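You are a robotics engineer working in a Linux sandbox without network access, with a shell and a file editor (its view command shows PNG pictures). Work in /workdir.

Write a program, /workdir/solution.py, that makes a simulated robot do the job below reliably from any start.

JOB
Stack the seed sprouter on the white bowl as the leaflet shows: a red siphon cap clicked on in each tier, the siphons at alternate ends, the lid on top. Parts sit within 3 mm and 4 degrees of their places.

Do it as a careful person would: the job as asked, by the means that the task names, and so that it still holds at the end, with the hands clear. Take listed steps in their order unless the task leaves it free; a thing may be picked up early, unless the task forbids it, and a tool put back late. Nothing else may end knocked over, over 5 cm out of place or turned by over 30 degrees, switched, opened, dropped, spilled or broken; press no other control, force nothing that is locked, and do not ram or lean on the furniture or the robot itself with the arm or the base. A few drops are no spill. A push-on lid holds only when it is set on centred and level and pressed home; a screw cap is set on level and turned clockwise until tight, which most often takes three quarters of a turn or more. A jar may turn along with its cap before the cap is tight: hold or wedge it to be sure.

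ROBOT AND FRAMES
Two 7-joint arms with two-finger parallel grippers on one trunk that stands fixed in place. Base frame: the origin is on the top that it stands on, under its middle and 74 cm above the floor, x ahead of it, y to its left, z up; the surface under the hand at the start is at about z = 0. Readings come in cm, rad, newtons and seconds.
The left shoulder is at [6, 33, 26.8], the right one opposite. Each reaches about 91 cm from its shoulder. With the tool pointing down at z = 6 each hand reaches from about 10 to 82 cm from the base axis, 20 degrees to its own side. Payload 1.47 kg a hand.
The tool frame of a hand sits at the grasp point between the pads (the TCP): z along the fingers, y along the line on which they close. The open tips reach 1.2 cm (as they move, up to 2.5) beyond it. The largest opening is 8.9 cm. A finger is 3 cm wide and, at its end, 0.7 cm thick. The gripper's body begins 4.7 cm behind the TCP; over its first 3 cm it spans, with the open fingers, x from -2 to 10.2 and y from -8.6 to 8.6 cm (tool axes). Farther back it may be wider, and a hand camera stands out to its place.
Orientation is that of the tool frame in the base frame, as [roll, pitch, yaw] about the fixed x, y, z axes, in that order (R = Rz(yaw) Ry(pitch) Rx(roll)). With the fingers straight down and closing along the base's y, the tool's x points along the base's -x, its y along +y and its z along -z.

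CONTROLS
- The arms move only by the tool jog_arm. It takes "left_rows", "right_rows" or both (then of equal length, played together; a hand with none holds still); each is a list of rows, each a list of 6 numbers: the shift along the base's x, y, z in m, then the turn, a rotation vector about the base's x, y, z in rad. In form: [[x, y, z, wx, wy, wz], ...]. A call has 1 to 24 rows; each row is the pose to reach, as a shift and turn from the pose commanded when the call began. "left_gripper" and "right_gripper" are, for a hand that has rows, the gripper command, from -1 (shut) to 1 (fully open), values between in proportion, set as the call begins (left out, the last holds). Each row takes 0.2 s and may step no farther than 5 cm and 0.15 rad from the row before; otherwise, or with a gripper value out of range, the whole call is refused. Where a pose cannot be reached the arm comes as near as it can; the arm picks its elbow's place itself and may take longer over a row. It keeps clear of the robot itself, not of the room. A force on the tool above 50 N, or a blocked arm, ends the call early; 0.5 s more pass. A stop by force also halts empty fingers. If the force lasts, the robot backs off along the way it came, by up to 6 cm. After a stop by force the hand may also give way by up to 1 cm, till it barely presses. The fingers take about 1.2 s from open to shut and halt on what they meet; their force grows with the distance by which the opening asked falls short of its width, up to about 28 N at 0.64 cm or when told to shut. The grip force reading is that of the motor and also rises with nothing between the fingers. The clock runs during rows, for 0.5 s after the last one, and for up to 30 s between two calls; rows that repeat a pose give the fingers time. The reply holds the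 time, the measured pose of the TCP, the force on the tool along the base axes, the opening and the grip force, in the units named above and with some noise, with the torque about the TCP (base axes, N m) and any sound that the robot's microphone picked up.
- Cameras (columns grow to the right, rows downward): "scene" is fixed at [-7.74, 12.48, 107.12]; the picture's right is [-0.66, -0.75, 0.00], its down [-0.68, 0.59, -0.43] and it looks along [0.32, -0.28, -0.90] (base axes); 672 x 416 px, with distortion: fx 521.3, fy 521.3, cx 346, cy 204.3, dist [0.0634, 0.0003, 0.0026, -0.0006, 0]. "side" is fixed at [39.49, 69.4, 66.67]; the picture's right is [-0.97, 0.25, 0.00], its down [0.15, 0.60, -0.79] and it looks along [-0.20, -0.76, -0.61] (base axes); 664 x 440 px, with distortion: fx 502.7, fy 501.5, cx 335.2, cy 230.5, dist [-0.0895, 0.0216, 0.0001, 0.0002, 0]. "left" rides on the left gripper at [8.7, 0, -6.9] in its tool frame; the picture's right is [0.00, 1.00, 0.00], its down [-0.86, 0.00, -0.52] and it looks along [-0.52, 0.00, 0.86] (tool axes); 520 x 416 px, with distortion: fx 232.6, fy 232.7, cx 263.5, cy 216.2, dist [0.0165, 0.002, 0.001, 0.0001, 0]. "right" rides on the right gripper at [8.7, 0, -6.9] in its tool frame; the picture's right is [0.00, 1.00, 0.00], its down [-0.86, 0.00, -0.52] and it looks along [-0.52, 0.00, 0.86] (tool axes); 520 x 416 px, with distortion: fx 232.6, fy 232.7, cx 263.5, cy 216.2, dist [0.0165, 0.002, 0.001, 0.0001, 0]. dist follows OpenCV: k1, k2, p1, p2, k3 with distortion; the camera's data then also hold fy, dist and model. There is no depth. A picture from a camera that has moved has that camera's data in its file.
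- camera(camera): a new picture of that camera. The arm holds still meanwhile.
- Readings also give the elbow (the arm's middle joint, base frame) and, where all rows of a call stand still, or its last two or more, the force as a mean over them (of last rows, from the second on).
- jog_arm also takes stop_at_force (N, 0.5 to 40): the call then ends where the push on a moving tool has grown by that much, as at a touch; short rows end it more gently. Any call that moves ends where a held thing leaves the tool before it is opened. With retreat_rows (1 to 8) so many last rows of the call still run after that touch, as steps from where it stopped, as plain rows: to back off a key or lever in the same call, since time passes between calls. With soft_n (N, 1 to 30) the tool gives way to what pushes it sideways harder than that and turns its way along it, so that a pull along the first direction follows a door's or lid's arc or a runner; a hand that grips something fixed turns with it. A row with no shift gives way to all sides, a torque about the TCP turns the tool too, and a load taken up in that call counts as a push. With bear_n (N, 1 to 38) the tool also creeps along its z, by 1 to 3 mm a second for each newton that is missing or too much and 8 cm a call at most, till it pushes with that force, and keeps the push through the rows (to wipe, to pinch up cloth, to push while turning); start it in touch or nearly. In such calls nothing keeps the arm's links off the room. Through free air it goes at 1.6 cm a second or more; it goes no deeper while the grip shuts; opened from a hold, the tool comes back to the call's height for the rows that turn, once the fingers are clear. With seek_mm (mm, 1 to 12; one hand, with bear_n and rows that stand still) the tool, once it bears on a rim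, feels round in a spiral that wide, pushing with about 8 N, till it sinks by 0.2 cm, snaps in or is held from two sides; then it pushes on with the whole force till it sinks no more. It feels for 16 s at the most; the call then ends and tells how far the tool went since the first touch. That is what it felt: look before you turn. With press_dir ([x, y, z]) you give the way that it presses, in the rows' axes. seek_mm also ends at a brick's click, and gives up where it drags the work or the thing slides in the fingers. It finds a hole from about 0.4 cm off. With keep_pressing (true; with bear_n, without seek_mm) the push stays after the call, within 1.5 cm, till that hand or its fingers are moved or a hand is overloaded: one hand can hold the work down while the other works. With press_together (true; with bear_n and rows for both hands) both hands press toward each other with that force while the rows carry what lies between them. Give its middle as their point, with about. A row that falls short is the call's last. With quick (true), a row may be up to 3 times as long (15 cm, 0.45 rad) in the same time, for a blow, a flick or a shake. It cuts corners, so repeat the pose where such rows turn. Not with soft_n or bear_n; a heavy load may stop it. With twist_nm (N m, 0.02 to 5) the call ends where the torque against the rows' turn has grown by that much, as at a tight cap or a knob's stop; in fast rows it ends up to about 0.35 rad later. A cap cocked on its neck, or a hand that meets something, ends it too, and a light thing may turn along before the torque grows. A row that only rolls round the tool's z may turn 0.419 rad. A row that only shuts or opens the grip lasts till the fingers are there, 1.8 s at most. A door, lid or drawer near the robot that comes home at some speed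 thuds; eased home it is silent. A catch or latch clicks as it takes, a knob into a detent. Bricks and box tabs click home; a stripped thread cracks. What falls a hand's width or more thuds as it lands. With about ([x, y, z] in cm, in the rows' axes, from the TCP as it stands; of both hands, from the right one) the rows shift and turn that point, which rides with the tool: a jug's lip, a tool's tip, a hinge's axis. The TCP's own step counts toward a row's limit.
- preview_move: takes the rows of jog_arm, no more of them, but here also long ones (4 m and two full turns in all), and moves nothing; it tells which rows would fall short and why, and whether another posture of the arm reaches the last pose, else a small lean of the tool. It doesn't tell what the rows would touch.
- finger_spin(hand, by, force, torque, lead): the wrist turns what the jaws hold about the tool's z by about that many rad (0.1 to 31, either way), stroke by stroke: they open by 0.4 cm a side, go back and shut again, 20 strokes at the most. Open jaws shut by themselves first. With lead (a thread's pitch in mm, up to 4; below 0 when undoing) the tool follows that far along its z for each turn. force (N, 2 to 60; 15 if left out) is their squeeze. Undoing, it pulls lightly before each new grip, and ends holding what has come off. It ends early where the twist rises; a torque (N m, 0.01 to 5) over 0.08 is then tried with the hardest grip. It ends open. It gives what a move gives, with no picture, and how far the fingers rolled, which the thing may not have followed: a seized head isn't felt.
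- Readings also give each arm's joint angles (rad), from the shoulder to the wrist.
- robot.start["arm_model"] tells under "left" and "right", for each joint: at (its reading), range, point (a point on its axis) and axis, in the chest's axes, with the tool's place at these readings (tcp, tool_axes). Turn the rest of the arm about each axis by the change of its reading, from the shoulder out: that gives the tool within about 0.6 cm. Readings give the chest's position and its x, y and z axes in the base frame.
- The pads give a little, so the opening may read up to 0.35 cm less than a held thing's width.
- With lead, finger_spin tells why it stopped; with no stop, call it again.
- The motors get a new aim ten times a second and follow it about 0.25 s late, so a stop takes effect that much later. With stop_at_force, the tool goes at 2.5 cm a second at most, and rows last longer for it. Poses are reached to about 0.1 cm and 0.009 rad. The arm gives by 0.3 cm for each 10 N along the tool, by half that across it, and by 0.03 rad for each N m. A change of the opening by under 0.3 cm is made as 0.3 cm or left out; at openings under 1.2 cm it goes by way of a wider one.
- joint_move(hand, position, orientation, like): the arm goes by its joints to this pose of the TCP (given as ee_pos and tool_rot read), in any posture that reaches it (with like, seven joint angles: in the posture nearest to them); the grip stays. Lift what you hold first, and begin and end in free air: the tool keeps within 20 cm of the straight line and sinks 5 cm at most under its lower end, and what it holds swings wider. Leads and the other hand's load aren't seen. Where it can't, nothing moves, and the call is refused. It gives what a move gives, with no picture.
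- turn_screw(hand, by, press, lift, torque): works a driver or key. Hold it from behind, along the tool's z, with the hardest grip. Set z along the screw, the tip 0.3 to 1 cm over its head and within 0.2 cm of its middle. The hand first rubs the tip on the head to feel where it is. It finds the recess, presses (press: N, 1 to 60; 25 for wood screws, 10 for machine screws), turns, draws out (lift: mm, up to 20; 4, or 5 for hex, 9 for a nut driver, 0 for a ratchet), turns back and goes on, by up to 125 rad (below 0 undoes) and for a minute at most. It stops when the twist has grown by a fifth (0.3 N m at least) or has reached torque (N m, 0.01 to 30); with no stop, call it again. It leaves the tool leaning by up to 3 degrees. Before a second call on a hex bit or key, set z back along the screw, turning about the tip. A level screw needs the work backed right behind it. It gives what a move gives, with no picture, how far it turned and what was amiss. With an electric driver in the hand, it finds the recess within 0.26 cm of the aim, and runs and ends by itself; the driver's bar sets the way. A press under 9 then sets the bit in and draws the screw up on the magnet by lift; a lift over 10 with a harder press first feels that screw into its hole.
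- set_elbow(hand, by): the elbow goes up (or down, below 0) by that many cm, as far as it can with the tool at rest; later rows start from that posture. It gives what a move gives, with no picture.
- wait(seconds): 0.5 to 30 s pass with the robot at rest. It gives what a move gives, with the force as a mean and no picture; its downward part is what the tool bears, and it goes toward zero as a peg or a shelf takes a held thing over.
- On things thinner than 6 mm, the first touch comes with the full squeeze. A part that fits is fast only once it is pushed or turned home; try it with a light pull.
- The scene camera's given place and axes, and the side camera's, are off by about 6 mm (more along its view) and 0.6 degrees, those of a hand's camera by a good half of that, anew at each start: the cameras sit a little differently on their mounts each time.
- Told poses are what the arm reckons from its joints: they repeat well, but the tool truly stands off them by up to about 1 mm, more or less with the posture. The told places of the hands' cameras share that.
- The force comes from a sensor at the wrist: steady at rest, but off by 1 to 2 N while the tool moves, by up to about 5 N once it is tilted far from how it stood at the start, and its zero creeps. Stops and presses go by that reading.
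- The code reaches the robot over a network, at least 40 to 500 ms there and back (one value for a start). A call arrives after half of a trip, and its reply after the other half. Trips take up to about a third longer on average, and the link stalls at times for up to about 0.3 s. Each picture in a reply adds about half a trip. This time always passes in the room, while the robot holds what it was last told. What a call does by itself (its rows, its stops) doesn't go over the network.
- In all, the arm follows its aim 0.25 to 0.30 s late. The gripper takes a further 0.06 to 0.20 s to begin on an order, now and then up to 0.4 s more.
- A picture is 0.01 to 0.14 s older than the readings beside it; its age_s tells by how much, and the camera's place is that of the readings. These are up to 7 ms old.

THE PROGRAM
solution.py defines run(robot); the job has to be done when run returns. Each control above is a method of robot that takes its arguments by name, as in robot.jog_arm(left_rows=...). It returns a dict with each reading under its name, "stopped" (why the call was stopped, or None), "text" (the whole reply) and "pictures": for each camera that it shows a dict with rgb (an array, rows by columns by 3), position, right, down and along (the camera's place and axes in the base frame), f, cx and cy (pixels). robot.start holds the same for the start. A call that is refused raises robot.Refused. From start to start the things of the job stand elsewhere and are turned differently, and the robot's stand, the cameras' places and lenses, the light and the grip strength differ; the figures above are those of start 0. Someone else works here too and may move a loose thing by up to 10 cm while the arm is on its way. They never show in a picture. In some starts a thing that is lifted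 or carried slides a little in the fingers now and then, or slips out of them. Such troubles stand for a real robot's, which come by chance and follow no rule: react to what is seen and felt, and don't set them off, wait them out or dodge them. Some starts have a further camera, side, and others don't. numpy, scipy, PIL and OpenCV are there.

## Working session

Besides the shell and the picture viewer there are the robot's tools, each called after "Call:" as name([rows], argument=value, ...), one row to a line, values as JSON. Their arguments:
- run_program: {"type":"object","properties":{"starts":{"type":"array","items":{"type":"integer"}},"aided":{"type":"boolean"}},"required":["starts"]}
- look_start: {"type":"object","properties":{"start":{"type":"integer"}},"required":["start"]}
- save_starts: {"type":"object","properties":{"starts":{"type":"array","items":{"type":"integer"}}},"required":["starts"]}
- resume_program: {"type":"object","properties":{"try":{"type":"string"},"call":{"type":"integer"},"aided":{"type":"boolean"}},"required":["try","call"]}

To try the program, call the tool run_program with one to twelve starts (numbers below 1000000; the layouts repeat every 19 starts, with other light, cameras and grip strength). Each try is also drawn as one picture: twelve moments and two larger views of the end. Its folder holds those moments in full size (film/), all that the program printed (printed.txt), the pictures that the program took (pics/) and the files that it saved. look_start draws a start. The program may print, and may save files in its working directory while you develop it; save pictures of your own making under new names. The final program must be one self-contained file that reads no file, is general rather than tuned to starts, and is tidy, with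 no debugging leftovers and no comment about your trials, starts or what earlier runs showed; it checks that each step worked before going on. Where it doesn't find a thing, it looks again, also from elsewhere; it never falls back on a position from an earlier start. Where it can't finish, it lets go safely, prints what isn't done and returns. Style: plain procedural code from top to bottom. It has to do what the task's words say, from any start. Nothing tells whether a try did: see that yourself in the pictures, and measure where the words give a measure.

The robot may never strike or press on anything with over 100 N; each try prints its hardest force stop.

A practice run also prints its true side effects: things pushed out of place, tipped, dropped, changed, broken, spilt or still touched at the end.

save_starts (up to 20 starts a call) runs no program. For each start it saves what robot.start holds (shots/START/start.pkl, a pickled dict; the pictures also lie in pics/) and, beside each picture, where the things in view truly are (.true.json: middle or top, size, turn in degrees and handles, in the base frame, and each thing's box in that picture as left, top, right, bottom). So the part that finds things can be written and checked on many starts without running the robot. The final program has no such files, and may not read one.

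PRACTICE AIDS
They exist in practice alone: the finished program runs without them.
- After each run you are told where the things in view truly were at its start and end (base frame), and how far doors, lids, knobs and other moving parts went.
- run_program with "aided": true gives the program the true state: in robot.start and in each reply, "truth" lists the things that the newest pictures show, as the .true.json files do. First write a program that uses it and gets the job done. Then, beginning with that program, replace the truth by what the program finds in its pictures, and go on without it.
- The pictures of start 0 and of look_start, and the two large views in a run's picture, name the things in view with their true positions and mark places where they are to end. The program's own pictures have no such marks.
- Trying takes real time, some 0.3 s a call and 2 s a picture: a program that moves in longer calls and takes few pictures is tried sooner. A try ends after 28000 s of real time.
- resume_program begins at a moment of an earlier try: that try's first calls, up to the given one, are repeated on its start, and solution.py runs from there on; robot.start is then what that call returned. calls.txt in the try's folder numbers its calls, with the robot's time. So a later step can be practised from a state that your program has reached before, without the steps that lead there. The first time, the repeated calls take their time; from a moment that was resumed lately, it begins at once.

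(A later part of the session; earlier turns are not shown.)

```bash
cd /workdir && ls && wc -l src/*.py && cat src/a_head.py src/b_motion.py
```

```text
build.py
dev_cam.py
dev_env.py
dev_fit0.py
dev_kin.py
dev_l2.py
dev_list.py
dev_m.py
dev_plan.py
dev_set.py
dev_sph.py
dev_sub.py
dev_t1.py
dev_tape.py
dev_v1.py
dev_v2.py
dev_v3.py
dev_wrap.py
dev_x.py
ex1.py
ex2.py
ex3.py
ex4.py
ex5.py
ex6.py
ex7.py
ex8.py
lib0.py
lib1.py
lib2.py
pics
runs
shots
solution.py
src
start0
v
  114 src/a_head.py
  392 src/b_motion.py
  397 src/c_vision.py
  274 src/d_look.py
  299 src/e_handle.py
  220 src/f_caps.py
   72 src/g_run.py
 1768 total
"""Stack the seed sprouter on its bowl in the leaflet's order: tier, cap, tier, cap, tier, cap, lid.

Lengths are in cm, forces in N.  A thing is a dict with its kind, its place p and its axes R.
The origin of a bowl or tier is the middle of its rim, with x toward the (first) siphon; that of
the lid is the middle of its upper face; that of a cap is its middle, with z toward its shut end.
"""
import cv2
import numpy as np
from scipy.ndimage import gaussian_filter1d, map_coordinates
from scipy.optimize import least_squares
from scipy.spatial.distance import cdist
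from scipy.spatial.transform import Rotation

# ---------------------------------------------------------------- the parts

HALF_LENGTH, HALF_WIDTH, CORNER = 7.5, 5.0, 1.6
WALL = 0.28
BOWL_HEIGHT = 4.8
TIER_RISE = 3.4             # from rim to rim in the stack
FOOT = 0.6                  # how far a tier or the lid reaches into the rim below it
LID_PLATE = 0.3
KNOB_RADIUS, KNOB_HEIGHT = 1.1, 2.0
CAP_RADIUS, CAP_HALF = 0.85, 1.1
SPIGOT = np.array([4.85, 0.0, -3.2])     # the cap's seat in a tier
BOARD = 0.9
LEAFLET_HALF, LEAFLET_DEPTH, LEAFLET_HEIGHT = 21.0, 19.3, 26.5
COLOUR = {"bowl": "white", "tier": "green", "lid": "white", "cap": "red"}
# How far a standing thing's place (cm) and turn (rad) may be off a rough sighting.
STANDING = {"bowl": (3, 3, 0.05, 1e-3, 1e-3, 0.2), "tier": (3, 3, 0.5, 0.01, 0.01, 0.2), "lid": (3, 3, 0.7, 0.1, 0.1, 0.2)}
# The same for a held thing, along and about the tool's axes.
SLIDE = {"tier": (0.4, 0.05, 0.3, 0.01, 0.06, 0.005), "lid": (0.3, 0.1, 0.2, 0.005, 0.05, 0.05),
         "cap": (0.1, 0.03, 0.1, 0.003, 0.04, 0.003)}
OPEN_GAP = {"tier": 2.5, "lid": 4.2, "cap": 3.2}
HELD_GAP = {"tier": (0.12, 0.6), "lid": (1.5, 2.7), "cap": (1.3, 2.5)}
DEPTH = {"bowl": BOWL_HEIGHT, "tier": TIER_RISE + FOOT, "lid": LID_PLATE + FOOT}

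# ---------------------------------------------------------------- the robot

HANDS = ("right", "left")
MIRROR = {"left": -1.0, "right": 1.0}
SHOULDER = {"left": np.array([6.0, 33.0, 26.8]), "right": np.array([6.0, -33.0, 26.8])}
LINKS = np.array([[0, 0, 0], [0, 0, 0], [0, 0, 29.3], [5.25, 0, 0], [-7.75, 0, 34.25], [0, 0, 0], [-7.6, 0, 9.7]])
JOINT_MIN = np.array([-3.05, -1.4, -1.6, 0.45, -2.1, 0.0, -3.05])
JOINT_MAX = np.array([3.05, 2.05, 1.6, 3.159, 2.1, 3.10, 3.05])
JOINT_SPARE = np.array([0.25, 0.2, 0.25, 0.1, 0.2, 0.15, 0.25])
# Balls that fill the right arm (the left one mirrors it): link, place in the link's frame, radius.
ARM_BALLS = np.array([
    (0, 0, 0, -28.8, 6.5), (0, 0, 0, -22, 4.8), (0, 0, 0, -17, 4.6), (0, 0, 0, -12, 4.6), (0, 0, 0, -6, 4.8),
    (0, 0, 0, 0, 5), (1, 0, 7.5, 0, 5), (1, 0, 7.5, 6, 4.6), (1, 0, 7.5, 12, 5), (1, 0, 0, 12, 5),
    (1, 0, 0, 18, 4.6), (2, 2, 0, -6, 5), (2, 5.25, 0, 0, 5), (3, 0, -7.5, 0, 4.8), (3, -7.75, -7.5, 7.75, 4.8),
    (3, -7.75, 0, 8, 4.8), (3, -7.75, 0, 14, 4.2), (4, 0, 0, -15, 4.2), (4, 0, -3, -10, 3.6), (4, 0, -7, -5, 3.4),
    (4, 0, -7, 0, 4), (5, 0, 0, 0, 4.2), (5, -7.6, 0, -3, 4.6), (5, -7.6, 0, 4, 4.2)])
# The post between the arms, as balls in the base frame.
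POST_BALLS = np.array([(0, 0, 0, 6), (5, 0, 9, 4.5), (0, 0, 9, 4.5), (-7, 0, 9, 4.5)]
                      + [(-0.255 * (z - 10), 0, z, 3) for z in range(14, 75, 4)])
CAMERA_PLACE = np.array([8.7, 0.0, -6.9])           # in the tool frame
CAMERA_ALONG = np.array([-0.516, 0.0, 0.856])
CAMERA_DOWN = np.array([-0.856, 0.0, -0.516])
CAMERA_SLANT = 31.0
MOUNT_DOUBT = np.array([0.5, 0.5, 1.0, 0.01, 0.01, 0.01])
LOOKOUT = np.array([0.0, -0.95, 0.0, 2.42, 0.2, 1.42, 0.0])
PARKED = np.array([0.0, -0.7, 0.0, 1.7, 0.0, 2.0, 0.0])
BLUR = 0.25                 # pixels
WIDE = 8.9
PAD_HALF = 1.5
SAFE_HEIGHT = 5.6           # over all that lies loose on the table
UP = np.array([0.0, 0.0, 1.0])

# What the program knows: the newest readings, the cameras' corrections and the things on the table.
state = {}


def turn(axis, degrees):
    return Rotation.from_euler(axis, degrees, degrees=True).as_matrix()


def unit(v):
    return v / np.maximum(np.linalg.norm(v, axis=-1, keepdims=True), 1e-9)


def yaw_of(R):
    return np.degrees(np.arctan2(R[1, 0], R[0, 0]))


def tilt_of(R):
    return np.degrees(np.arccos(np.clip(R[2, 2], -1, 1)))


def angle_between(A, B):
    return np.degrees(Rotation.from_matrix(A @ B.T).magnitude())


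def wrap(degrees):
    return (degrees + 180) % 360 - 180


def thing(kind, p, R):
    return {"kind": kind, "p": np.array(p, float), "R": np.array(R, float)}


def tool_axes(yaw, lean=0.0):
    """Fingers down, camera toward yaw; a lean above 0 raises the camera's side."""
    return turn("z", yaw) @ turn("y", -lean) @ np.diag([1.0, -1.0, -1.0])


def tip_reach(gap):
    """How far the finger tips stand beyond the TCP at this opening."""
    return np.sqrt(5.5 ** 2 - (gap / 2 - 0.9) ** 2) - 3.0


def other(hand):
    return "left" if hand == "right" else "right"


# ---------------------------------------------------------------- kinematics

def forward(hand, q):
    """For many sets of joint angles: TCP, tool axes, and each link's origin and axes."""
    q = np.atleast_2d(q)
    R = np.tile(np.eye(3), (len(q), 1, 1))
    p = np.tile(SHOULDER[hand], (len(q), 1))
    origins, frames = [], []
    for i in range(7):
        p = p + R @ LINKS[i]
        angle = q[:, i:i + 1] * (1.0 if i % 2 else MIRROR[hand])
        c, s = np.cos(angle), np.sin(angle)
        x, y, z = R[:, :, 0], R[:, :, 1], R[:, :, 2]
        R = np.stack([c * x - s * z, y, s * x + c * z] if i % 2 else [c * x + s * y, c * y - s * x, z], -1)
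        origins.append(p)
        frames.append(R)
    return p + 15.0 * R[:, :, 2], R * [-1, -1, 1], np.stack(origins, 1), np.stack(frames, 1)


def inverse(hand, p, R, q, rounds):
    """Joint angles near q that reach the poses p, R, and which of them do."""
    q = np.array(q, float)
    miss = np.ones(len(q))
    for _ in range(rounds):
        todo = np.flatnonzero(miss > 5e-4)
        if not len(todo):
            break
        tcp, tool, origins, frames = forward(hand, q[todo])
        axes = np.where((np.arange(7) % 2 == 1)[:, None], frames[..., 1], MIRROR[hand] * frames[..., 2])
        error = np.hstack([(p[todo] - tcp) / 25, Rotation.from_matrix(R[todo] @ tool.transpose(0, 2, 1)).as_rotvec()])
        J = np.concatenate([np.cross(axes, tcp[:, None] - origins) / 25, axes], 2)
        step = (J @ np.linalg.solve(J.transpose(0, 2, 1) @ J + 1e-3 * np.eye(6), error[..., None]))[..., 0]
        q[todo] += step * np.minimum(1, 0.5 / (np.abs(step).max(1, keepdims=True) + 1e-9))
        miss[todo] = np.abs(error).max(1)
    return q, miss < 2e-3


def first_guesses(hand, p, R):
    """Postures to begin the search from: the elbow up or to a side."""
    w = p - 24.7 * R[:, :, 2] - SHOULDER[hand]
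    heading = np.arctan2(w[:, 1], w[:, 0])
    pitch = np.arctan2(R[:, 0, 2] * np.cos(heading) + R[:, 1, 2] * np.sin(heading), R[:, 2, 2]) % (2 * np.pi)
    guesses = []
    for swivel, roll in ((0, 0), (0.6, 0), (-0.6, 0), (0.7, 1.2), (-0.7, -1.2)):
        out = np.maximum(np.hypot(w[:, 0], w[:, 1]) - 7 * np.cos(roll), 5)
        d = np.clip(np.hypot(out, w[:, 2]), 16, 63)
        q2 = 1.394 - np.arctan2(w[:, 2], out) - np.arccos((29.77 ** 2 + d * d - 35.12 ** 2) / (2 * 29.77 * d))
        q4 = 3.542 - np.arccos((29.77 ** 2 + 35.12 ** 2 - d * d) / (2 * 29.77 * 35.12))
        zero = np.zeros(len(p))
        q = np.stack([MIRROR[hand] * heading - swivel, q2, zero + swivel, q4, zero + roll, pitch - q2 - q4, zero], 1)
        rest = forward(hand, q)[1].transpose(0, 2, 1) @ R
        q[:, 6] = MIRROR[hand] * np.arctan2(rest[:, 1, 0] - rest[:, 0, 1], rest[:, 0, 0] + rest[:, 1, 1])
        guesses.append(q)
    return np.stack(guesses, 1)


# ---------------------------------------------------------------- keeping clear

def hand_balls(gap):
    """Balls that fill a hand, in the tool frame: place, radius, and the room that each is to keep."""
    tip = tip_reach(gap)
    balls = [(0, 0, -16.5, 4.4, 0.8), (9.3, 0, -8.3, 2.0, 0.5), (6, 0, -10.7, 1.2, 0.5)]
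    for s in (-1, 1):
        balls += [(0, 2 * s, -8, 3.3, 0.6), (0, 1.3 * s, -12, 3.7, 0.6), (1.5, 3.6 * s, -6, 1.6, 0.5),
                  (-1.2, 3.6 * s, -6, 1.6, 0.5), (-4.5, 0.8 * s, -9.4, 1.9, 0.4),
                  (0, s * (4 + 0.37 * gap), -4.9, 1.4, 0.4), (0, s * (gap / 2 + 1.3), tip - 4.4, 1.3, 0.3)]
        balls += [(x, s * (gap / 2 + 0.35), tip - 0.35, 0.36, 0.1) for x in (-1.15, -0.4, 0.4, 1.15)]
        balls += [(x, s * (gap / 2 + 0.65), tip - z, 0.66, 0.1) for x in (-0.9, 0, 0.9) for z in (1.7, 2.9)]
    return np.array(balls)


def outline(inset=0.0, per_side=0):
    """Points round the rounded rectangle of bowl, tiers and lid."""
    points = []
    for k, (sx, sy) in enumerate(((1, 1), (-1, 1), (-1, -1), (1, -1))):
        angles = (k + np.linspace(0, 1, 7)) * np.pi / 2
        arc = (CORNER - inset) * np.stack([np.cos(angles), np.sin(angles)], 1)
        points.append(arc + [sx * (HALF_LENGTH - CORNER), sy * (HALF_WIDTH - CORNER)])
    for k in range(4):
        points[k] = np.vstack([points[k], np.linspace(points[k][-1], points[(k + 1) % 4][0], per_side + 2)[1:-1]])
    return np.vstack(points)


def load_balls(load):
    """Balls round a held thing, whose pose is given in the tool frame."""
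    if load["kind"] == "cap":
        return np.array([[*load["p"], 1.0, 0.0]])
    ring = outline(0.5, 4)[::2]
    heights = {-0.5, 0.5 - DEPTH[load["kind"]]}
    points = np.vstack([np.c_[ring, np.full(len(ring), z)] for z in heights]) @ load["R"].T + load["p"]
    return np.c_[points, np.full(len(points), 0.5), np.full(len(points), 0.3)]


def robot_balls(hand, q, gap, load=None):
    """Centres of the balls of an arm, its hand and its load; their radii, room and link numbers."""
    tcp, tool, origins, frames = forward(hand, q)
    links = ARM_BALLS[:, 0].astype(int)
    local = ARM_BALLS[:, 1:4] * [1, MIRROR[hand], 1]
    arm = origins[:, links] + np.einsum("nkij,kj->nki", frames[:, links], local)
    end = hand_balls(gap) if load is None else np.vstack([hand_balls(gap), load_balls(load)])
    centres = np.concatenate([arm, tcp[:, None] + end[:, :3] @ tool.transpose(0, 2, 1)], 1)
    return (centres, np.r_[ARM_BALLS[:, 4], end[:, 3]], np.r_[np.full(len(links), 1.0), end[:, 4]],
            np.r_[links, np.full(len(end), 7)])


def prism_distance(across, z, bottom, top):
    along = np.maximum(z - top, bottom - z)
    return np.hypot(np.maximum(across, 0), np.maximum(along, 0)) + np.minimum(np.maximum(across, along), 0)


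def across_outline(points):
    """Signed distance from the rounded rectangle, as seen from above."""
    a, b = np.abs(points[..., 0]) - HALF_LENGTH + CORNER, np.abs(points[..., 1]) - HALF_WIDTH + CORNER
    return np.hypot(np.maximum(a, 0), np.maximum(b, 0)) + np.minimum(np.maximum(a, b), 0) - CORNER


def distance_to(item, points):
    """Signed distance of points from a thing."""
    v = (points - item["p"]) @ item["R"]
    x, y, z = v[..., 0], v[..., 1], v[..., 2]
    if item["kind"] == "cap":
        return prism_distance(np.hypot(x, y) - CAP_RADIUS, z, -CAP_HALF, CAP_HALF)
    if item["kind"] == "leaflet":
        ramp = (z * LEAFLET_DEPTH - x * LEAFLET_HEIGHT) / np.hypot(LEAFLET_DEPTH, LEAFLET_HEIGHT)
        return np.maximum(np.maximum(ramp, z - LEAFLET_HEIGHT), np.abs(y) - LEAFLET_HALF) - 1.0
    across = across_outline(v)
    if item["kind"] == "lid":
        knob = prism_distance(np.hypot(x, y) - KNOB_RADIUS, z, 0, KNOB_HEIGHT)
        return np.minimum(prism_distance(across, z, -DEPTH["lid"], 0), knob)
    bottom = -DEPTH[item["kind"]]
    walls = prism_distance(np.abs(across + WALL / 2) - WALL / 2, z, bottom, 0)
    return np.minimum(walls, prism_distance(across, z, bottom, bottom + 0.6))


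def stack_parts():
    """The bowl and what has been stacked on it."""
    bowl = state["bowl"]
    if bowl is None:
        return []
    return [bowl] + [tier_seat(level) for level in range(state["level"])]


def tier_seat(level):
    """Where the tier of this level belongs: the siphons lie at alternate ends."""
    bowl = state["bowl"]
    return thing("tier", bowl["p"] + UP * TIER_RISE * (level + 1), bowl["R"] @ turn("z", 180 * level))


def obstacles(spare=()):
    items = stack_parts() + state["tiers"] + state["caps"] + [state["lid"], state["leaflet"]]
    return [item for item in items if item is not None and not any(item is s for s in spare)]


def ball_gaps(centres, radii, balls):
    gaps = cdist(centres.reshape(-1, 3), balls[:, :3]) - balls[:, 3]
    return gaps.min(1).reshape(centres.shape[:2]) - radii


def clearance(hand, q, gap, load=None, spare=(), floor=-0.5, partner=PARKED):
    """The least room to spare of each posture; below 0 it comes too near something."""
    centres, radii, room, links = robot_balls(hand, q, gap, load)
    moving = links >= 1
    C, r = centres[:, moving], radii[moving] + room[moving]
    ground = np.maximum(np.where(room[moving] > 0.35, BOARD, -1.0), floor)
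    front = state["front"] - C[..., 0]
    spaces = [np.minimum(C[..., 2] - ground, np.minimum(front, C[..., 1] - state["side"])) - r]
    spaces += [distance_to(item, C) - r for item in obstacles(spare)]
    rest, rest_radii, _, rest_links = robot_balls(other(hand), partner, WIDE)
    spaces.append(ball_gaps(C, r, np.vstack([POST_BALLS, np.c_[rest[0], rest_radii + (rest_links > 0)]])))
    least = np.min(spaces, axis=(0, 2))
    for near, far in ((links <= 1, links >= 4), ((links == 2) | (links == 3), links >= 5), (links == 4, links == 7)):
        gaps = np.linalg.norm(centres[:, near, None] - centres[:, None, far], axis=3)
        least = np.minimum(least, (gaps - radii[near, None] - radii[far]).min((1, 2)) - 0.5)
    return least


def best_postures(hand, routes, gap, load, spare, floor):
    """Routes are lists of tool poses that lie a short straight move apart.

    Gives the cost of each route (inf: not to be done) and the posture at its last pose.
    """
    places = np.array([[p for p, _ in route] for route in routes])
    axes = np.array([[R for _, R in route] for route in routes])
    q = first_guesses(hand, places[:, 0], axes[:, 0])
    owner = np.repeat(np.arange(len(routes)), q.shape[1])
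    q = q.reshape(-1, 7)
    cost = np.zeros(len(q))
    for k in range(places.shape[1]):
        q, good = inverse(hand, places[owner, k], axes[owner, k], q, 12 if k else 25)
        if k == 0:
            q = np.where(np.arange(7) % 2 == 0, (q + np.pi) % (2 * np.pi) - np.pi, q)
        good &= ((q > JOINT_MIN + JOINT_SPARE) & (q < JOINT_MAX - JOINT_SPARE)).all(1)
        good &= np.linalg.norm((forward(hand, q)[2][:, 5] - SHOULDER[hand])[:, :2], axis=1) > 9
        q, owner, cost = q[good], owner[good], cost[good]
        if not len(q):
            break
        room = clearance(hand, q, gap, load, spare, floor)
        awkward = (0.6 * np.abs(q[:, 2]) + 0.4 * np.abs(q[:, 4]) + 3 * np.maximum(0.35 - np.abs(q[:, 5]), 0)
                   + np.maximum(np.abs(q[:, 6]) - 2.3, 0) + 3 * np.maximum(q[:, 3] - 2.9, 0))
        cost += (awkward + 1.5 * np.maximum(1 - room, 0)) / places.shape[1]
        q, owner, cost = q[room > 0], owner[room > 0], cost[room > 0]
    cost += 0.15 * np.abs(q - joints(hand)).max(1, initial=0)
    costs, postures = np.full(len(routes), np.inf), np.zeros((len(routes), 7))
    for i in np.argsort(-cost):
        costs[owner[i]], postures[owner[i]] = cost[i], q[i]
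    return costs, postures


def choose(hand, options, gap, load=None, spare=(), floor=-0.5):
    """The cheapest of these options (each has a cost and a route) that the hand can do, with its posture, or None."""
    options = sorted(options, key=lambda option: option["cost"])
    best = None
    for k in range(0, len(options), 24):
        batch = options[k:k + 24]
        if best and batch[0]["cost"] + 0.4 > best["cost"]:
            break
        costs, postures = best_postures(hand, [option["route"] for option in batch], gap, load, spare, floor)
        for option, cost, posture in zip(batch, costs + [option["cost"] for option in batch], postures):
            if cost < (best["cost"] if best else np.inf):
                best = {**option, "cost": cost, "hand": hand, "posture": posture}
    return best


def cheapest(plans):
    return min((plan for plan in plans if plan), key=lambda plan: plan["cost"], default=None)


def lowest(p, R, gap, load=None):
    """The height of the lowest point of a hand and its load."""
    balls = hand_balls(gap) if load is None else np.vstack([hand_balls(gap), load_balls(load)])
    return (p[2] + balls[:, :3] @ R[2] - balls[:, 3] - balls[:, 4]).min()


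def hover_over(p, R, gap, load=None, least=3.0):
    """The pose straight over this one from which the hand may travel."""
    return p + UP * max(least, SAFE_HEIGHT + 0.8 - lowest(p, R, gap, load)), R


def line_between(a, b):
    return np.linspace(a, b, int(np.abs(b - a)[:6].max() / 0.06 + np.abs(b - a)[6] / 0.15) + 3)


def find_path(hand, goal, gap, load):
    """Postures to pass through on the way to goal, or None."""
    start, partner = joints(hand), joints(other(hand))
    least = min(0.0, clearance(hand, np.array([start, goal]), gap, load, (), SAFE_HEIGHT, partner).min() - 0.05)

    def free(a, b):
        line = line_between(a, b)
        ends = np.minimum(np.arange(len(line)), np.arange(len(line))[::-1])
        return (clearance(hand, line, gap, load, (), SAFE_HEIGHT, partner) > least + np.minimum(0.1 * ends, 0.4)).all()

    if free(start, goal):
        return [goal]
    tcp, tool = forward(hand, np.array([start, goal]))[:2]
    for rise in (4, 8, 14):
        (a, b), good = inverse(hand, tcp + UP * rise, tool, np.array([start, goal]), 20)
        if good.all() and (np.array([a, b]) > JOINT_MIN).all() and (np.array([a, b]) < JOINT_MAX).all():
            for path in ([a, goal], [b, goal], [a, b, goal]):
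                if all(free(u, v) for u, v in zip([start] + path, path)):
                    return path
    random = np.random.default_rng(1)
    trees = [[[start]], [[goal]]]
    for k in range(400):
        grow, meet = trees[k % 2], trees[1 - k % 2]
        base = grow[random.integers(len(grow))]
        via = base[-1] + random.uniform(0, 0.6) * (meet[0][0] - base[-1]) + random.normal(0, 0.35, 7)
        via = np.clip(via, JOINT_MIN + JOINT_SPARE, JOINT_MAX - JOINT_SPARE)
        if forward(hand, via)[2][0, :, 2].max() < 70 and free(base[-1], via):
            grow.append(base + [via])
            near = min(meet, key=lambda branch: np.abs(branch[-1] - via).sum() + len(branch))
            if free(via, near[-1]):
                path = grow[-1] + near[::-1]
                return (path[::-1] if k % 2 else path)[1:]
    return None


# ---------------------------------------------------------------- moving

def call(control, **arguments):
    """Use a control; keep its readings and what was heard."""
    reply = getattr(state["robot"], control)(**arguments)
    state["read"].update(reply)
    state["heard"] += str(reply.get("heard", ""))
    return reply


def joints(hand):
    return np.array(state["read"][hand + "_joint angles"], float)


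def opening(hand):
    return state["read"][hand + "_finger_gap"]


def force(hand):
    return np.array(state["read"][hand + "_contact_force"], float)


def pose(hand):
    read = state["read"]
    return np.array(read[hand + "_ee_pos"], float), Rotation.from_euler("xyz", read[hand + "_tool_rot"]).as_matrix()


def set_gap(hand, gap):
    command = float(np.clip(2 * gap / WIDE - 1, -1, 1))
    for _ in range(2):
        if gap == 0 or abs(opening(hand) - gap) > 0.3:
            call("jog_arm", **{hand + "_rows": [[0.0] * 6], hand + "_gripper": command})
        if gap == 0 and state["read"][hand + "_grasp_force"] > 10:
            break


def jog(hand, p, R=None, pace=2.5, **options):
    """A straight move to a pose, at pace cm a row; tells why it stopped, if it did."""
    p0, R0 = pose(hand)
    shift = (p - p0) / 100
    rotation = np.zeros(3) if R is None else Rotation.from_matrix(R @ R0.T).as_rotvec()
    count = int(np.clip(np.ceil(max(np.linalg.norm(p - p0) / pace, np.linalg.norm(rotation) / 0.1)), 1, 24))
    rows = [(np.r_[shift, rotation] * (k + 1) / count).tolist() for k in range(count)]
    return call("jog_arm", **{hand + "_rows": rows}, **options)["stopped"]


def settle(hand, p, R):
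    """Go to a near pose as exactly as the arm can."""
    for _ in range(3):
        now, axes = pose(hand)
        if np.linalg.norm(now - p) < 0.04 and angle_between(axes, R) < 0.3:
            break
        if jog(hand, p, R, pace=1.5):
            return False
    return np.linalg.norm(pose(hand)[0] - p) < 0.3


def lower(hand, p, R, touch=3.5):
    """Go down to a pose, the last of it slowly, and stop at a touch; gives how far short the hand stays."""
    stopped = None
    if pose(hand)[0][2] - p[2] > 1.7:
        stopped = jog(hand, p + UP * 1.2, R, pace=0.35, stop_at_force=touch + 1)
    if not stopped:
        stopped = jog(hand, p, R, pace=0.12, stop_at_force=touch)
    log("   lowered", pose(hand)[0] - p, force(hand), bool(stopped))
    return pose(hand)[0][2] - p[2]


def rise(hand, by, pace=1.5):
    return jog(hand, pose(hand)[0] + UP * by, pace=pace)


def come_clear(hand):
    """Go straight up till the hand and its load are clear of all things."""
    for _ in range(3):
        gap, load = opening(hand), state["load"][hand]
        missing = SAFE_HEIGHT + 0.2 - lowest(*pose(hand), gap, load)
        if missing < 0 and min((distance_to(item, pose(hand)[0]) for item in stack_parts()), default=9) > 3.2:
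            break
        rise(hand, max(missing + 0.5, 2.5))


def joint_line(hand, goal):
    """Go by the joints, in pieces short enough to stay on the path that was checked."""
    line = line_between(joints(hand), goal)
    tcp, tool = forward(hand, line)[:2]
    chord = np.linspace(tcp[0], tcp[-1], len(tcp))
    if np.linalg.norm(tcp - chord, axis=1).max() > 10 or min(tcp[0, 2], tcp[-1, 2]) - tcp[:, 2].min() > 3:
        return joint_line(hand, line[len(line) // 2]) and joint_line(hand, goal)
    try:
        reply = call("joint_move", hand=hand, position=tcp[-1].tolist(), like=goal.tolist(),
                     orientation=Rotation.from_matrix(tool[-1]).as_euler("xyz").tolist())
    except state["robot"].Refused:
        log("REFUSED", hand, joints(hand), goal)
        return False
    log("OFF POSTURE", hand, goal, joints(hand)) if np.abs(joints(hand) - goal).max() > 0.3 else None
    return not reply["stopped"]


def go_to(hand, goal):
    """Take the hand, and what it holds, to a posture through free air."""
    if np.abs(joints(hand) - goal).max() < 0.03:
        return True
    come_clear(hand)
    path = find_path(hand, goal, opening(hand), state["load"][hand])
    log("NO PATH", hand, joints(hand), goal) if path is None else None
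    return path is not None and all(joint_line(hand, q) for q in path)


def travel(plan):
    """Park the other arm and go to a plan's posture."""
    idle = other(plan["hand"])
    if np.abs(joints(idle) - PARKED).max() > 0.2 and not (go_to(idle, LOOKOUT) and go_to(idle, PARKED)):
        return False
    return go_to(plan["hand"], plan["posture"])
```

```bash
cd /workdir && cat src/c_vision.py
```

```text
# ---------------------------------------------------------------- pictures

def placed(item, points):
    return points @ item["R"].T + item["p"]


def moved(item, change, frame=None):
    """The thing shifted and turned in its own frame, or in another one."""
    origin, axes = frame or (item["p"], item["R"])
    rotation = Rotation.from_rotvec(axes @ change[3:]).as_matrix()
    return {**item, "p": origin + axes @ change[:3] + rotation @ (item["p"] - origin), "R": rotation @ item["R"]}


def held(hand):
    """What a hand holds, in the base frame."""
    p, R = pose(hand)
    load = state["load"][hand]
    return thing(load["kind"], p + R @ load["p"], R @ load["R"])


def in_tool(p, R, item):
    return thing(item["kind"], (item["p"] - p) @ R, R.T @ item["R"])


def corners(kind):
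    """Points whose hull is the thing; for all but a cap, the first ring of them is the rim."""
    if kind == "cap":
        angles = np.linspace(0, 2 * np.pi, 32, endpoint=False)
        rings = ((CAP_RADIUS, -CAP_HALF), (CAP_RADIUS, CAP_HALF - 0.12), (CAP_RADIUS - 0.12, CAP_HALF))
        return np.vstack([np.c_[r * np.cos(angles), r * np.sin(angles), np.full(32, z)] for r, z in rings])
    if kind == "leaflet":
        side = ((-1, 0), (LEAFLET_DEPTH, 0), (LEAFLET_DEPTH, LEAFLET_HEIGHT), (LEAFLET_DEPTH - 1, LEAFLET_HEIGHT))
        return np.array([(x, s * (LEAFLET_HALF + 1), z) for x, z in side for s in (-1, 1)])
    rings = ((0, 0), (0, FOOT - DEPTH[kind]), (WALL, -DEPTH[kind]))
    return np.vstack([np.c_[outline(inset), np.full(len(outline()), z)] for inset, z in rings])


def in_camera(view, points):
    camera = moved(view["told"], state["mount"][view["name"]])
    return (points - camera["p"]) @ camera["R"]


def eye(view):
    return moved(view["told"], state["mount"][view["name"]])["p"]


def project(view, points):
    v = in_camera(view, points)
    x, y = np.clip(np.moveaxis(v[..., :2] / np.maximum(v[..., 2:], 0.05), -1, 0), -30, 30)
    k1, k2, p1, p2, k3 = view["dist"]
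    r2 = np.minimum(x * x + y * y, 2.5)
    gain = 1 + r2 * (k1 + r2 * (k2 + r2 * k3))
    bent = [x * gain + 2 * p1 * x * y + p2 * (r2 + 2 * x * x), y * gain + p1 * (r2 + 2 * y * y) + 2 * p2 * x * y]
    return np.stack(bent, -1) * view["focal"] + view["centre"]


def ray(view, pixel):
    K = np.array([[view["focal"][0], 0, view["centre"][0]], [0, view["focal"][1], view["centre"][1]], [0, 0, 1]])
    flat = cv2.undistortPoints(np.array([[pixel]], float), K, view["dist"])[0, 0]
    return unit(moved(view["told"], state["mount"][view["name"]])["R"] @ np.r_[flat, 1])


def sample(image, pixels):
    return map_coordinates(image, [pixels[..., 1], pixels[..., 0]], order=1, output=np.float32)


def cover(view, mask, points):
    """Blank out what lies behind the hull of these points."""
    ahead = points[in_camera(view, points)[:, 2] > 0.5]
    if len(ahead) >= 3:
        cv2.fillConvexPoly(mask, cv2.convexHull(project(view, ahead).round().astype(np.int32)), 0)


def free_pixels(view, hand):
    """1 where neither the camera's own hand nor another part of the robot is in the way."""
    mask = np.zeros(view["shape"], np.float32)
    mask[3:-3, 3:-3] = 1
    star = unit(np.array([v for v in np.ndindex(3, 3, 3) if v != (1, 1, 1)]) - 1.0)
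    for centre, radius in zip(POST_BALLS[:, :3], POST_BALLS[:, 3]):
        cover(view, mask, centre + radius * star)
    for arm in HANDS:
        centres, radii, _, links = robot_balls(arm, joints(arm), opening(arm))
        for centre, radius, link in zip(centres[0], radii, links):
            if arm != hand or link <= 2:
                cover(view, mask, centre + (radius + 0.5) * star)
    if hand in HANDS:
        p, R = pose(hand)
        inner, tip = opening(hand) / 2, tip_reach(opening(hand))
        finger = ((-0.05, tip + 0.12), (0.8, tip + 0.12), (1.55, tip - 2), (1.7, tip - 4), (-0.05, -4.7))
        link = ((1.9, tip - 4.0), (4.6 - inner / 4, -4.7), (0, -4.7))
        for part in (finger, link):
            for side in (-1, 1):
                cover(view, mask, np.array([(x, side * (inner + y), z) for x in (-1.6, 1.6) for y, z in part]) @ R.T + p)
        cover(view, mask, np.array([(x, y, z) for x in (-3.0, 3.2) for y in (-6, 6) for z in (-4.55, -7)]) @ R.T + p)
    return mask


def take_picture(name):
    """A picture with maps of how green, white and red it is when set against the table's wood."""
    call("wait", seconds=0.5)
    return read_picture(name, call("camera", camera=name)["pictures"][name])


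def read_picture(name, shot):
    axes = Rotation.from_matrix(np.c_[shot["right"], shot["down"], shot["along"]]).as_matrix()
    view = {"name": name, "told": thing("camera", shot["position"], axes), "shape": shot["rgb"].shape[:2],
            "focal": np.array([shot["f"], shot.get("fy", shot["f"])]), "centre": np.array([shot["cx"], shot["cy"]]),
            "dist": np.array(shot.get("dist", np.zeros(5)), float)}
    view["free"] = free_pixels(view, name)
    rgb = cv2.GaussianBlur(np.asarray(shot["rgb"], np.float32), (0, 0), 0.7)
    if name not in state["wood"]:
        pixels = project(view, ground_grid(10, 60, -45, 50, 1.0, 0.0))
        colours = np.stack([sample(rgb[..., k], pixels) for k in range(3)], -1)[sample(view["free"], pixels) > 0.5]
        colours = (colours + 1) / (colours[:, :1] + 1)
        warm = colours[(colours[:, 1] < 0.97) & (colours[:, 1] > 0.55)]
        state["wood"][name] = np.median(warm[warm[:, 2] <= np.percentile(warm[:, 2], 75)], axis=0)
    r, g, b = np.moveaxis(rgb / state["wood"][name], -1, 0)
    plain = 0.68 * r + 0.32 * b
    view["bright"] = r
    view["blue"] = np.log((b + 6) / (r + 6))
    view["amount"] = {"green": g - plain, "white": b - r, "red": (r - g) / np.sqrt(r + g + 20)}
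    green = np.clip((np.log((g + 6) / (plain + 6)) - 0.08) / 0.2, 0, 1)
    view["share"] = {"green": green, "white": np.clip((view["blue"] - 0.06) / 0.2, 0, 1) * (1 - green),
                     "red": np.clip((np.log((r + 6) / (g + 6)) - 0.2) / 0.4, 0, 1)}
    return view


def hide(view, items):
    """The same picture with these things blanked out."""
    mask = view["free"].copy()
    for item in items:
        if item is not None:
            cover(view, mask, placed(item, corners(item["kind"]) * 1.04))
    return {**view, "free": mask}


def ground_grid(x0, x1, y0, y1, cell, z):
    y, x = np.meshgrid(np.arange(y0, y1, cell), np.arange(x0, x1, cell))
    return np.stack([x, y, np.full(x.shape, z)], -1)


def from_above(views, colour, grid):
    """How much of a colour the points of a grid show (0.5 where no picture has them), and which are seen."""
    total, weight = np.zeros((2,) + grid.shape[:-1], np.float32)
    for view in views:
        pixels = project(view, grid)
        steep = np.abs(unit(grid - eye(view))[..., 2]) ** 12 * (sample(view["free"], pixels) > 0.99)
        total += steep * sample(view["share"][colour], pixels)
        weight += steep
    return np.where(weight > 0, total / (weight + 1e-20), 0.5).astype(np.float32), weight > 0


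# ---------------------------------------------------------------- fitting outlines

def hull_points(view, item, local):
    """Points of a thing evenly along the outline that these corners make in a picture, and the outline's normals."""
    v = in_camera(view, placed(item, local))
    flat = v[:, :2] / np.maximum(v[:, 2:], 0.5)
    a = cv2.convexHull(flat.astype(np.float32), returnPoints=False)[:, 0]
    b = np.roll(a, -1)
    length = np.linalg.norm(flat[b] - flat[a], axis=1)
    ends = np.cumsum(length)
    along = np.linspace(0, ends[-1], 48 if item["kind"] == "cap" else 180, endpoint=False)
    k = np.searchsorted(ends, along, side="right")
    share = ((ends[k] - along) / length[k] / v[a[k], 2])[:, None]
    share /= share + ((along - ends[k] + length[k]) / length[k] / v[b[k], 2])[:, None]
    return local[b[k]] + share * (local[a[k]] - local[b[k]]), unit(flat[b[k]] - flat[a[k]])[:, ::-1] * [1, -1]


def contour(view, item, rim_only):
    """Where a thing's colour ends in a picture; a tier's glossy wall shows no green at a grazing angle."""
    local = corners(item["kind"])
    if item["kind"] == "cap":
        return hull_points(view, item, local)
    rim, low = hull_points(view, item, local[:len(outline())]), hull_points(view, item, local)
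    points, normals = np.vstack([rim[0], low[0]]), np.vstack([rim[1], low[1]])
    outward = unit(np.sign(points) * np.maximum(np.abs(points) - [HALF_LENGTH - CORNER, HALF_WIDTH - CORNER, 9], 0))
    facing = (unit((eye(view) - item["p"]) @ item["R"] - points) * outward).sum(1)
    grazing, plain = (0.17, 0.32) if item["kind"] == "tier" else (0.0, -0.1)
    use = np.where(np.arange(len(points)) < len(rim[0]), facing < grazing,
                   (facing > plain) & (points[:, 2] < -1e-6) & (not rim_only))
    return points[use], normals[use]


def edge_points(view, item, reach, rim_only):
    """Where a thing's outline runs in a picture: its own points, their pixels and normals, and how many were sought."""
    points, normals = contour(view, item, rim_only)
    pixels = project(view, placed(item, points))
    use = (sample(view["free"], pixels + 3 * normals) > 0.99) & (sample(view["free"], pixels - 3 * normals) > 0.99)
    points, pixels, normals = points[use], pixels[use], normals[use]
    steps = np.arange(-reach - 4, reach + 4.1, 0.25)
    across = pixels[:, None] + steps[:, None] * normals[:, None]
    colour = COLOUR[item["kind"]]
    share = sample(view["share"][colour], across)
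    profile = share if reach > 2 else sample(view["amount"][colour], across)
    fall = -gaussian_filter1d(profile, 3, axis=1, order=1)
    fall *= (sample(view["free"], across) > 0.99) * (1 - 0.4 * (steps / reach) ** 2 * (reach > 2))
    best = fall[:, 16:-16].argmax(1) + 16
    rows = np.arange(len(best))
    before, peak, after = fall[rows, best - 1], fall[rows, best], fall[rows, best + 1]
    offset = steps[best] + 0.125 * np.clip((after - before) / np.maximum(2 * peak - before - after, 1e-6), -1, 1)
    good = (share[rows, best - 8] - share[rows, best + 12] > 0.25) & (peak >= np.maximum(before, after))
    return points[good], (pixels + offset[:, None] * normals)[good], normals[good], len(points)


def edge_errors(view, item, edges):
    points, pixels, normals, _ = edges
    return ((project(view, placed(item, points)) - pixels) * normals).sum(1)


def fit(views, item, doubt, reaches=(12, 6, 3, 2, 2), rim_only=False, frame=None):
    """Lay a thing's outline on the pictures' edges; doubt tells how far each of its six freedoms may be off.

    The result also holds the share of the outline that was found, and how well that fixes its place.
    """
    doubt = np.array(doubt, float)
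    change = np.zeros(7)        # the seventh is how far blur and shade shift all edges outward
    for reach in reaches:
        edges = [edge_points(view, moved(item, change[:6] * doubt, frame), reach, rim_only) for view in views]

        def errors(x):
            now = moved(item, x[:6] * doubt, frame)
            return np.concatenate([edge_errors(view, now, e) + BLUR * x[6] for view, e in zip(views, edges)] + [x])

        solution = least_squares(errors, change, loss="cauchy", f_scale=max(0.5, reach / 4), max_nfev=25)
        change = solution.x
    near = np.abs(solution.fun[:-7]) < 1.0
    J = solution.jac[:-7, :6][near]
    spread = np.sqrt(np.diag(np.linalg.inv(J.T @ J + np.eye(6)))) * doubt
    return {**moved(item, change[:6] * doubt, frame), "bias": BLUR * change[6], "found": near.sum() / max(sum(e[3] for e in edges), 20),
            "error": np.minimum(np.abs(solution.fun), 2).mean(), "spread": np.linalg.norm(spread[:3]), "edges": edges}


def fit_mount(hand, bowl, sightings):
    """Correct a hand camera's told place from the bowl's rim in several pictures.

    Gives the bowl as it then stands, and the worst picture's error in pixels.
    """
    bowl = thing("bowl", [*bowl["p"][:2], BOWL_HEIGHT], turn("z", yaw_of(bowl["R"])))

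    def errors(x):
        state["mount"][hand] = x[:6] * MOUNT_DOUBT
        now = moved(bowl, x[7:] * STANDING["bowl"])
        return [edge_errors(view, now, edges) + BLUR * x[6] for view, edges in sightings]

    x = np.zeros(13)
    for scale in (5.0, 0.5):
        x = least_squares(lambda x: np.concatenate(errors(x) + [x]), x, loss="soft_l1", f_scale=scale, max_nfev=30).x
    left = np.array([np.median(np.abs(e)) for e in errors(x)])
    log("   mount", hand, state["mount"][hand][:3], np.degrees(state["mount"][hand][3:]), "bias", BLUR * x[6], left, moved(bowl, x[7:] * STANDING["bowl"])["p"])
    return moved(bowl, x[7:] * STANDING["bowl"]), left.max()


# ---------------------------------------------------------------- finding things

def find_trays(views, kind, height, box, count):
    """The best places for a bowl, tier or lid within a box (x0, x1, y0, y1), each with its score."""
    cell = 0.4
    grid = ground_grid(box[0] - 10, box[1] + 10, box[2] - 10, box[3] + 10, cell, height - (1.5 if kind == "tier" else 0))
    image = from_above(views, COLOUR[kind], grid)[0]
    stamp = ground_grid(-10.4, 10.5, -10.4, 10.5, cell, 0.0)
    if kind == "tier":
        glare = from_above(views, "white", grid)[0]
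        bonus = np.minimum(cv2.blur(image, (25, 25)) - 0.5, 0)
        image = np.maximum(image, np.minimum(image + glare, 0.7))
    else:
        green, seen = from_above(views, "green", grid + UP * (1.0 if kind == "lid" else -2.0))
        knob = np.minimum(cv2.dilate(cv2.blur(green * seen, (3, 3)), np.ones((7, 7))), 0.8)
        bonus = 0.6 * (knob - 0.8 if kind == "lid" else -knob)
    yaws = np.arange(0, 180, 6)
    scores = []
    for yaw in yaws:
        d = across_outline(stamp @ turn("z", yaw))
        inner, outer = (d < -0.2) & (d > -2.5), (d > 0.2) & (d < 1.6)
        kernel = (inner / inner.sum() - 0.8 * outer / outer.sum()).astype(np.float32)
        scores.append(cv2.filter2D(image, -1, kernel) + bonus)
    scores = np.array(scores)[:, 25:-25, 25:-25]
    grid = grid[25:-25, 25:-25]
    found = []
    for _ in range(count):
        k, i, j = np.unravel_index(scores.argmax(), scores.shape)
        found.append({**thing(kind, [*grid[i, j, :2], height], turn("z", yaws[k])), "score": scores[k, i, j]})
        scores[:, across_outline((grid - found[-1]["p"]) @ found[-1]["R"]) < 3.5] = -1
    return found


def find_leaflet(views):
    """The leaflet is a long white sheet whose lower edge stands on the table, facing the robot."""
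    grid = ground_grid(25, 80, -60, 70, 0.5, 0.0)
    image = from_above(views, "white", grid)[0]
    stamp = ground_grid(-10, 10.1, -26, 26.1, 0.5, 0.0)
    best = (-np.inf, None)
    for yaw in np.arange(-16, 17, 1.0):
        x, y, _ = np.moveaxis(stamp @ turn("z", yaw), -1, 0)
        inner = (x > 0) & (x < 2) & (np.abs(y) < LEAFLET_HALF)
        outer = (np.abs(x) < 2) & (np.abs(y) < LEAFLET_HALF + 3) & ~inner
        score = cv2.filter2D(image, -1, (inner / inner.sum() - outer / outer.sum()).astype(np.float32))
        if score.max() > best[0]:
            best = (score.max(), thing("leaflet", grid.reshape(-1, 3)[score.argmax()], turn("z", yaw)))
    log("leaflet", best[0], best[1]["p"], yaw_of(best[1]["R"]))
    return best[1] if best[0] > 0.4 else None


def find_table_ends(views):
    """How far the wood runs to the right, where a wall stands, and to the left."""
    grid = ground_grid(12, 42, -90, 90, 1.0, 0.0)
    white, seen = from_above(views, "white", grid)
    wood = ((white < 0.25) & seen).mean(0) > 0.35
    return grid[0, wood, 1].min() + 1.5, grid[0, wood, 1].max()


def red_spots(view, height):
    """Cap-sized red spots: each with its place at this height, its pixel and its outline."""
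    count, labels, stats, centres = cv2.connectedComponentsWithStats(
        ((view["share"]["red"] > 0.5) & (view["free"] > 0)).astype(np.uint8))
    spots = []
    for k in np.flatnonzero(stats[1:count, 4] >= 5) + 1:
        direction = ray(view, centres[k])
        p = eye(view) + direction * (height - eye(view)[2]) / min(direction[2], -0.1)
        area = stats[k, 4] * (in_camera(view, p)[2] / view["focal"][0]) ** 2
        if 0.5 < area < 16 and view["share"]["red"][labels == k].max() > 0.8:
            hull = cv2.convexHull(np.argwhere(labels == k)[:, ::-1].astype(np.float32))[:, 0]
            spots.append({"p": p, "pixel": hull.min(0) / 2 + hull.max(0) / 2, "hull": hull, "area": area})
    return spots


def fit_cap(views, spots):
    """A cap from its spot in each of two or more pictures, with either end taken for the shut one."""
    across = [np.eye(3) - np.outer(d, d) for d in (ray(view, spot["pixel"]) for view, spot in zip(views, spots))]
    p = np.linalg.solve(sum(across), sum(M @ eye(view) for M, view in zip(across, views)))
    angles = np.linspace(0, 2 * np.pi, 16, endpoint=False)
    ways = np.array([np.cos(angles), np.sin(angles)])

    def misfit(cap):
        gaps = [(project(view, placed(cap, corners("cap"))) @ ways).max(0) - (spot["hull"] @ ways).max(0)
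                for view, spot in zip(views, spots)]
        return sum(np.var(gap[:8] + gap[8:]) for gap in gaps)

    caps = []
    for tilts, lean_doubt in (((0,), 0.01), ((90,), 0.01), ((30, 60), 0.3)):
        guesses = [thing("cap", p, turn("z", yaw) @ turn("y", tilt)) for tilt in tilts for yaw in range(0, 360, 12)]
        guess = min(guesses, key=misfit)
        level = (p, turn("z", np.degrees(np.arctan2(-guess["R"][0, 1], guess["R"][1, 1]))))
        cap = fit(views, guess, (1, 1, 1, 0.01, lean_doubt, 0.5), (4, 3, 2, 2), frame=level)
        leaning = 15 < tilt_of(cap["R"]) % 90 < 75
        if leaning or lean_doubt < 0.1:
            caps.append((cap["found"] - cap["error"] / 3 - 0.06 * leaning, cap))
    log("   cap fits", [(round(tilt_of(c["R"])), round(c["found"], 2), round(c["error"], 2), round(c["bias"], 2)) for _, c in caps])
    cap = max(caps, key=lambda pair: pair[0])[1]
    tilt, heading = tilt_of(cap["R"]), np.degrees(np.arctan2(cap["R"][1, 2], cap["R"][0, 2]))
    return {**cap, "R": turn("z", heading) @ turn("y", tilt if 15 < tilt % 90 < 75 else 90 * round(tilt / 90))}


def hole_votes(view, cap):
    """Above 0 where the picture shows that the cap's z points to its shut end, below 0 for the reverse."""
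    angles = np.linspace(0, 2 * np.pi, 16, endpoint=False)
    circle = np.c_[np.cos(angles), np.sin(angles), np.zeros(16)]
    for end in (-1, 1):
        middle = UP * end * CAP_HALF
        facing = unit(eye(view) - placed(cap, middle)) @ cap["R"][:, 2] * end
        inner, outer = (project(view, placed(cap, middle + radius * circle)) for radius in (0.2, 0.68))
        if facing > 0.35 and sample(view["free"], outer).min() > 0.99:
            ratio = sample(view["bright"], inner).mean() / np.median(sample(view["bright"], outer))
            log("   end", end, "facing", facing, "ratio", ratio)
            return end * np.clip((ratio - 0.72) / 0.2, -1, 1) * min(1.0, (facing - 0.3) / 0.25)
    return 0.0


def spigot_votes(view, tier):
    """Above 0 where the spigot is at the tier's +x end: it is round, and the ribs stop short of it."""
    marks = []
    for end in (1, -1):
        patch = ground_grid(4.0, 6.3, -3.2, 3.21, 0.08, -3.5) * [end, 1, 1]
        pixels = project(view, placed(tier, patch))
        if sample(view["free"], pixels).mean() < 0.95:
            return 0.0
        image = np.log(sample(view["bright"], pixels) + 10)
        side, strips = np.abs(patch[0, :, 1]), image.mean(0)
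        ribs = np.abs(strips - gaussian_filter1d(strips, 3))[(side > 1.4) & (side < 3)].mean()
        marks.append(np.log((np.abs(image[4:] - image[:-4])[:, side < 1.0].mean() + 1e-3) / (ribs + 1e-3)))
    log("   spigot", marks[0] - marks[1])
    return marks[0] - marks[1]


def dot_votes(view, bowl):
    """Above 0 where the picture shows that the bowl's blue dot is on its -y wall, below 0 for the reverse."""
    angles = np.linspace(0, 2 * np.pi, 12, endpoint=False)
    for side in (-1, 1):
        middle = np.array([0.0, side * HALF_WIDTH, -BOWL_HEIGHT / 2])
        disc = middle + 0.55 * np.c_[np.cos(angles), np.zeros(12), np.sin(angles)]
        pixels = project(view, placed(bowl, np.array([disc, disc + [2.3, 0, 0], disc - [2.3, 0, 0]])))
        facing = unit(eye(view) - placed(bowl, middle)) @ bowl["R"][:, 1] * side
        if facing > 0.25 and sample(view["free"], pixels).min() > 0.99:
            blue = sample(view["blue"], pixels).mean(1)
            log("   dot side", side, "facing", facing, blue[0] - blue[1:].mean())
            return -side * np.clip((blue[0] - blue[1:].mean() - 0.12) / 0.1, -1, 1)
    return 0.0
```

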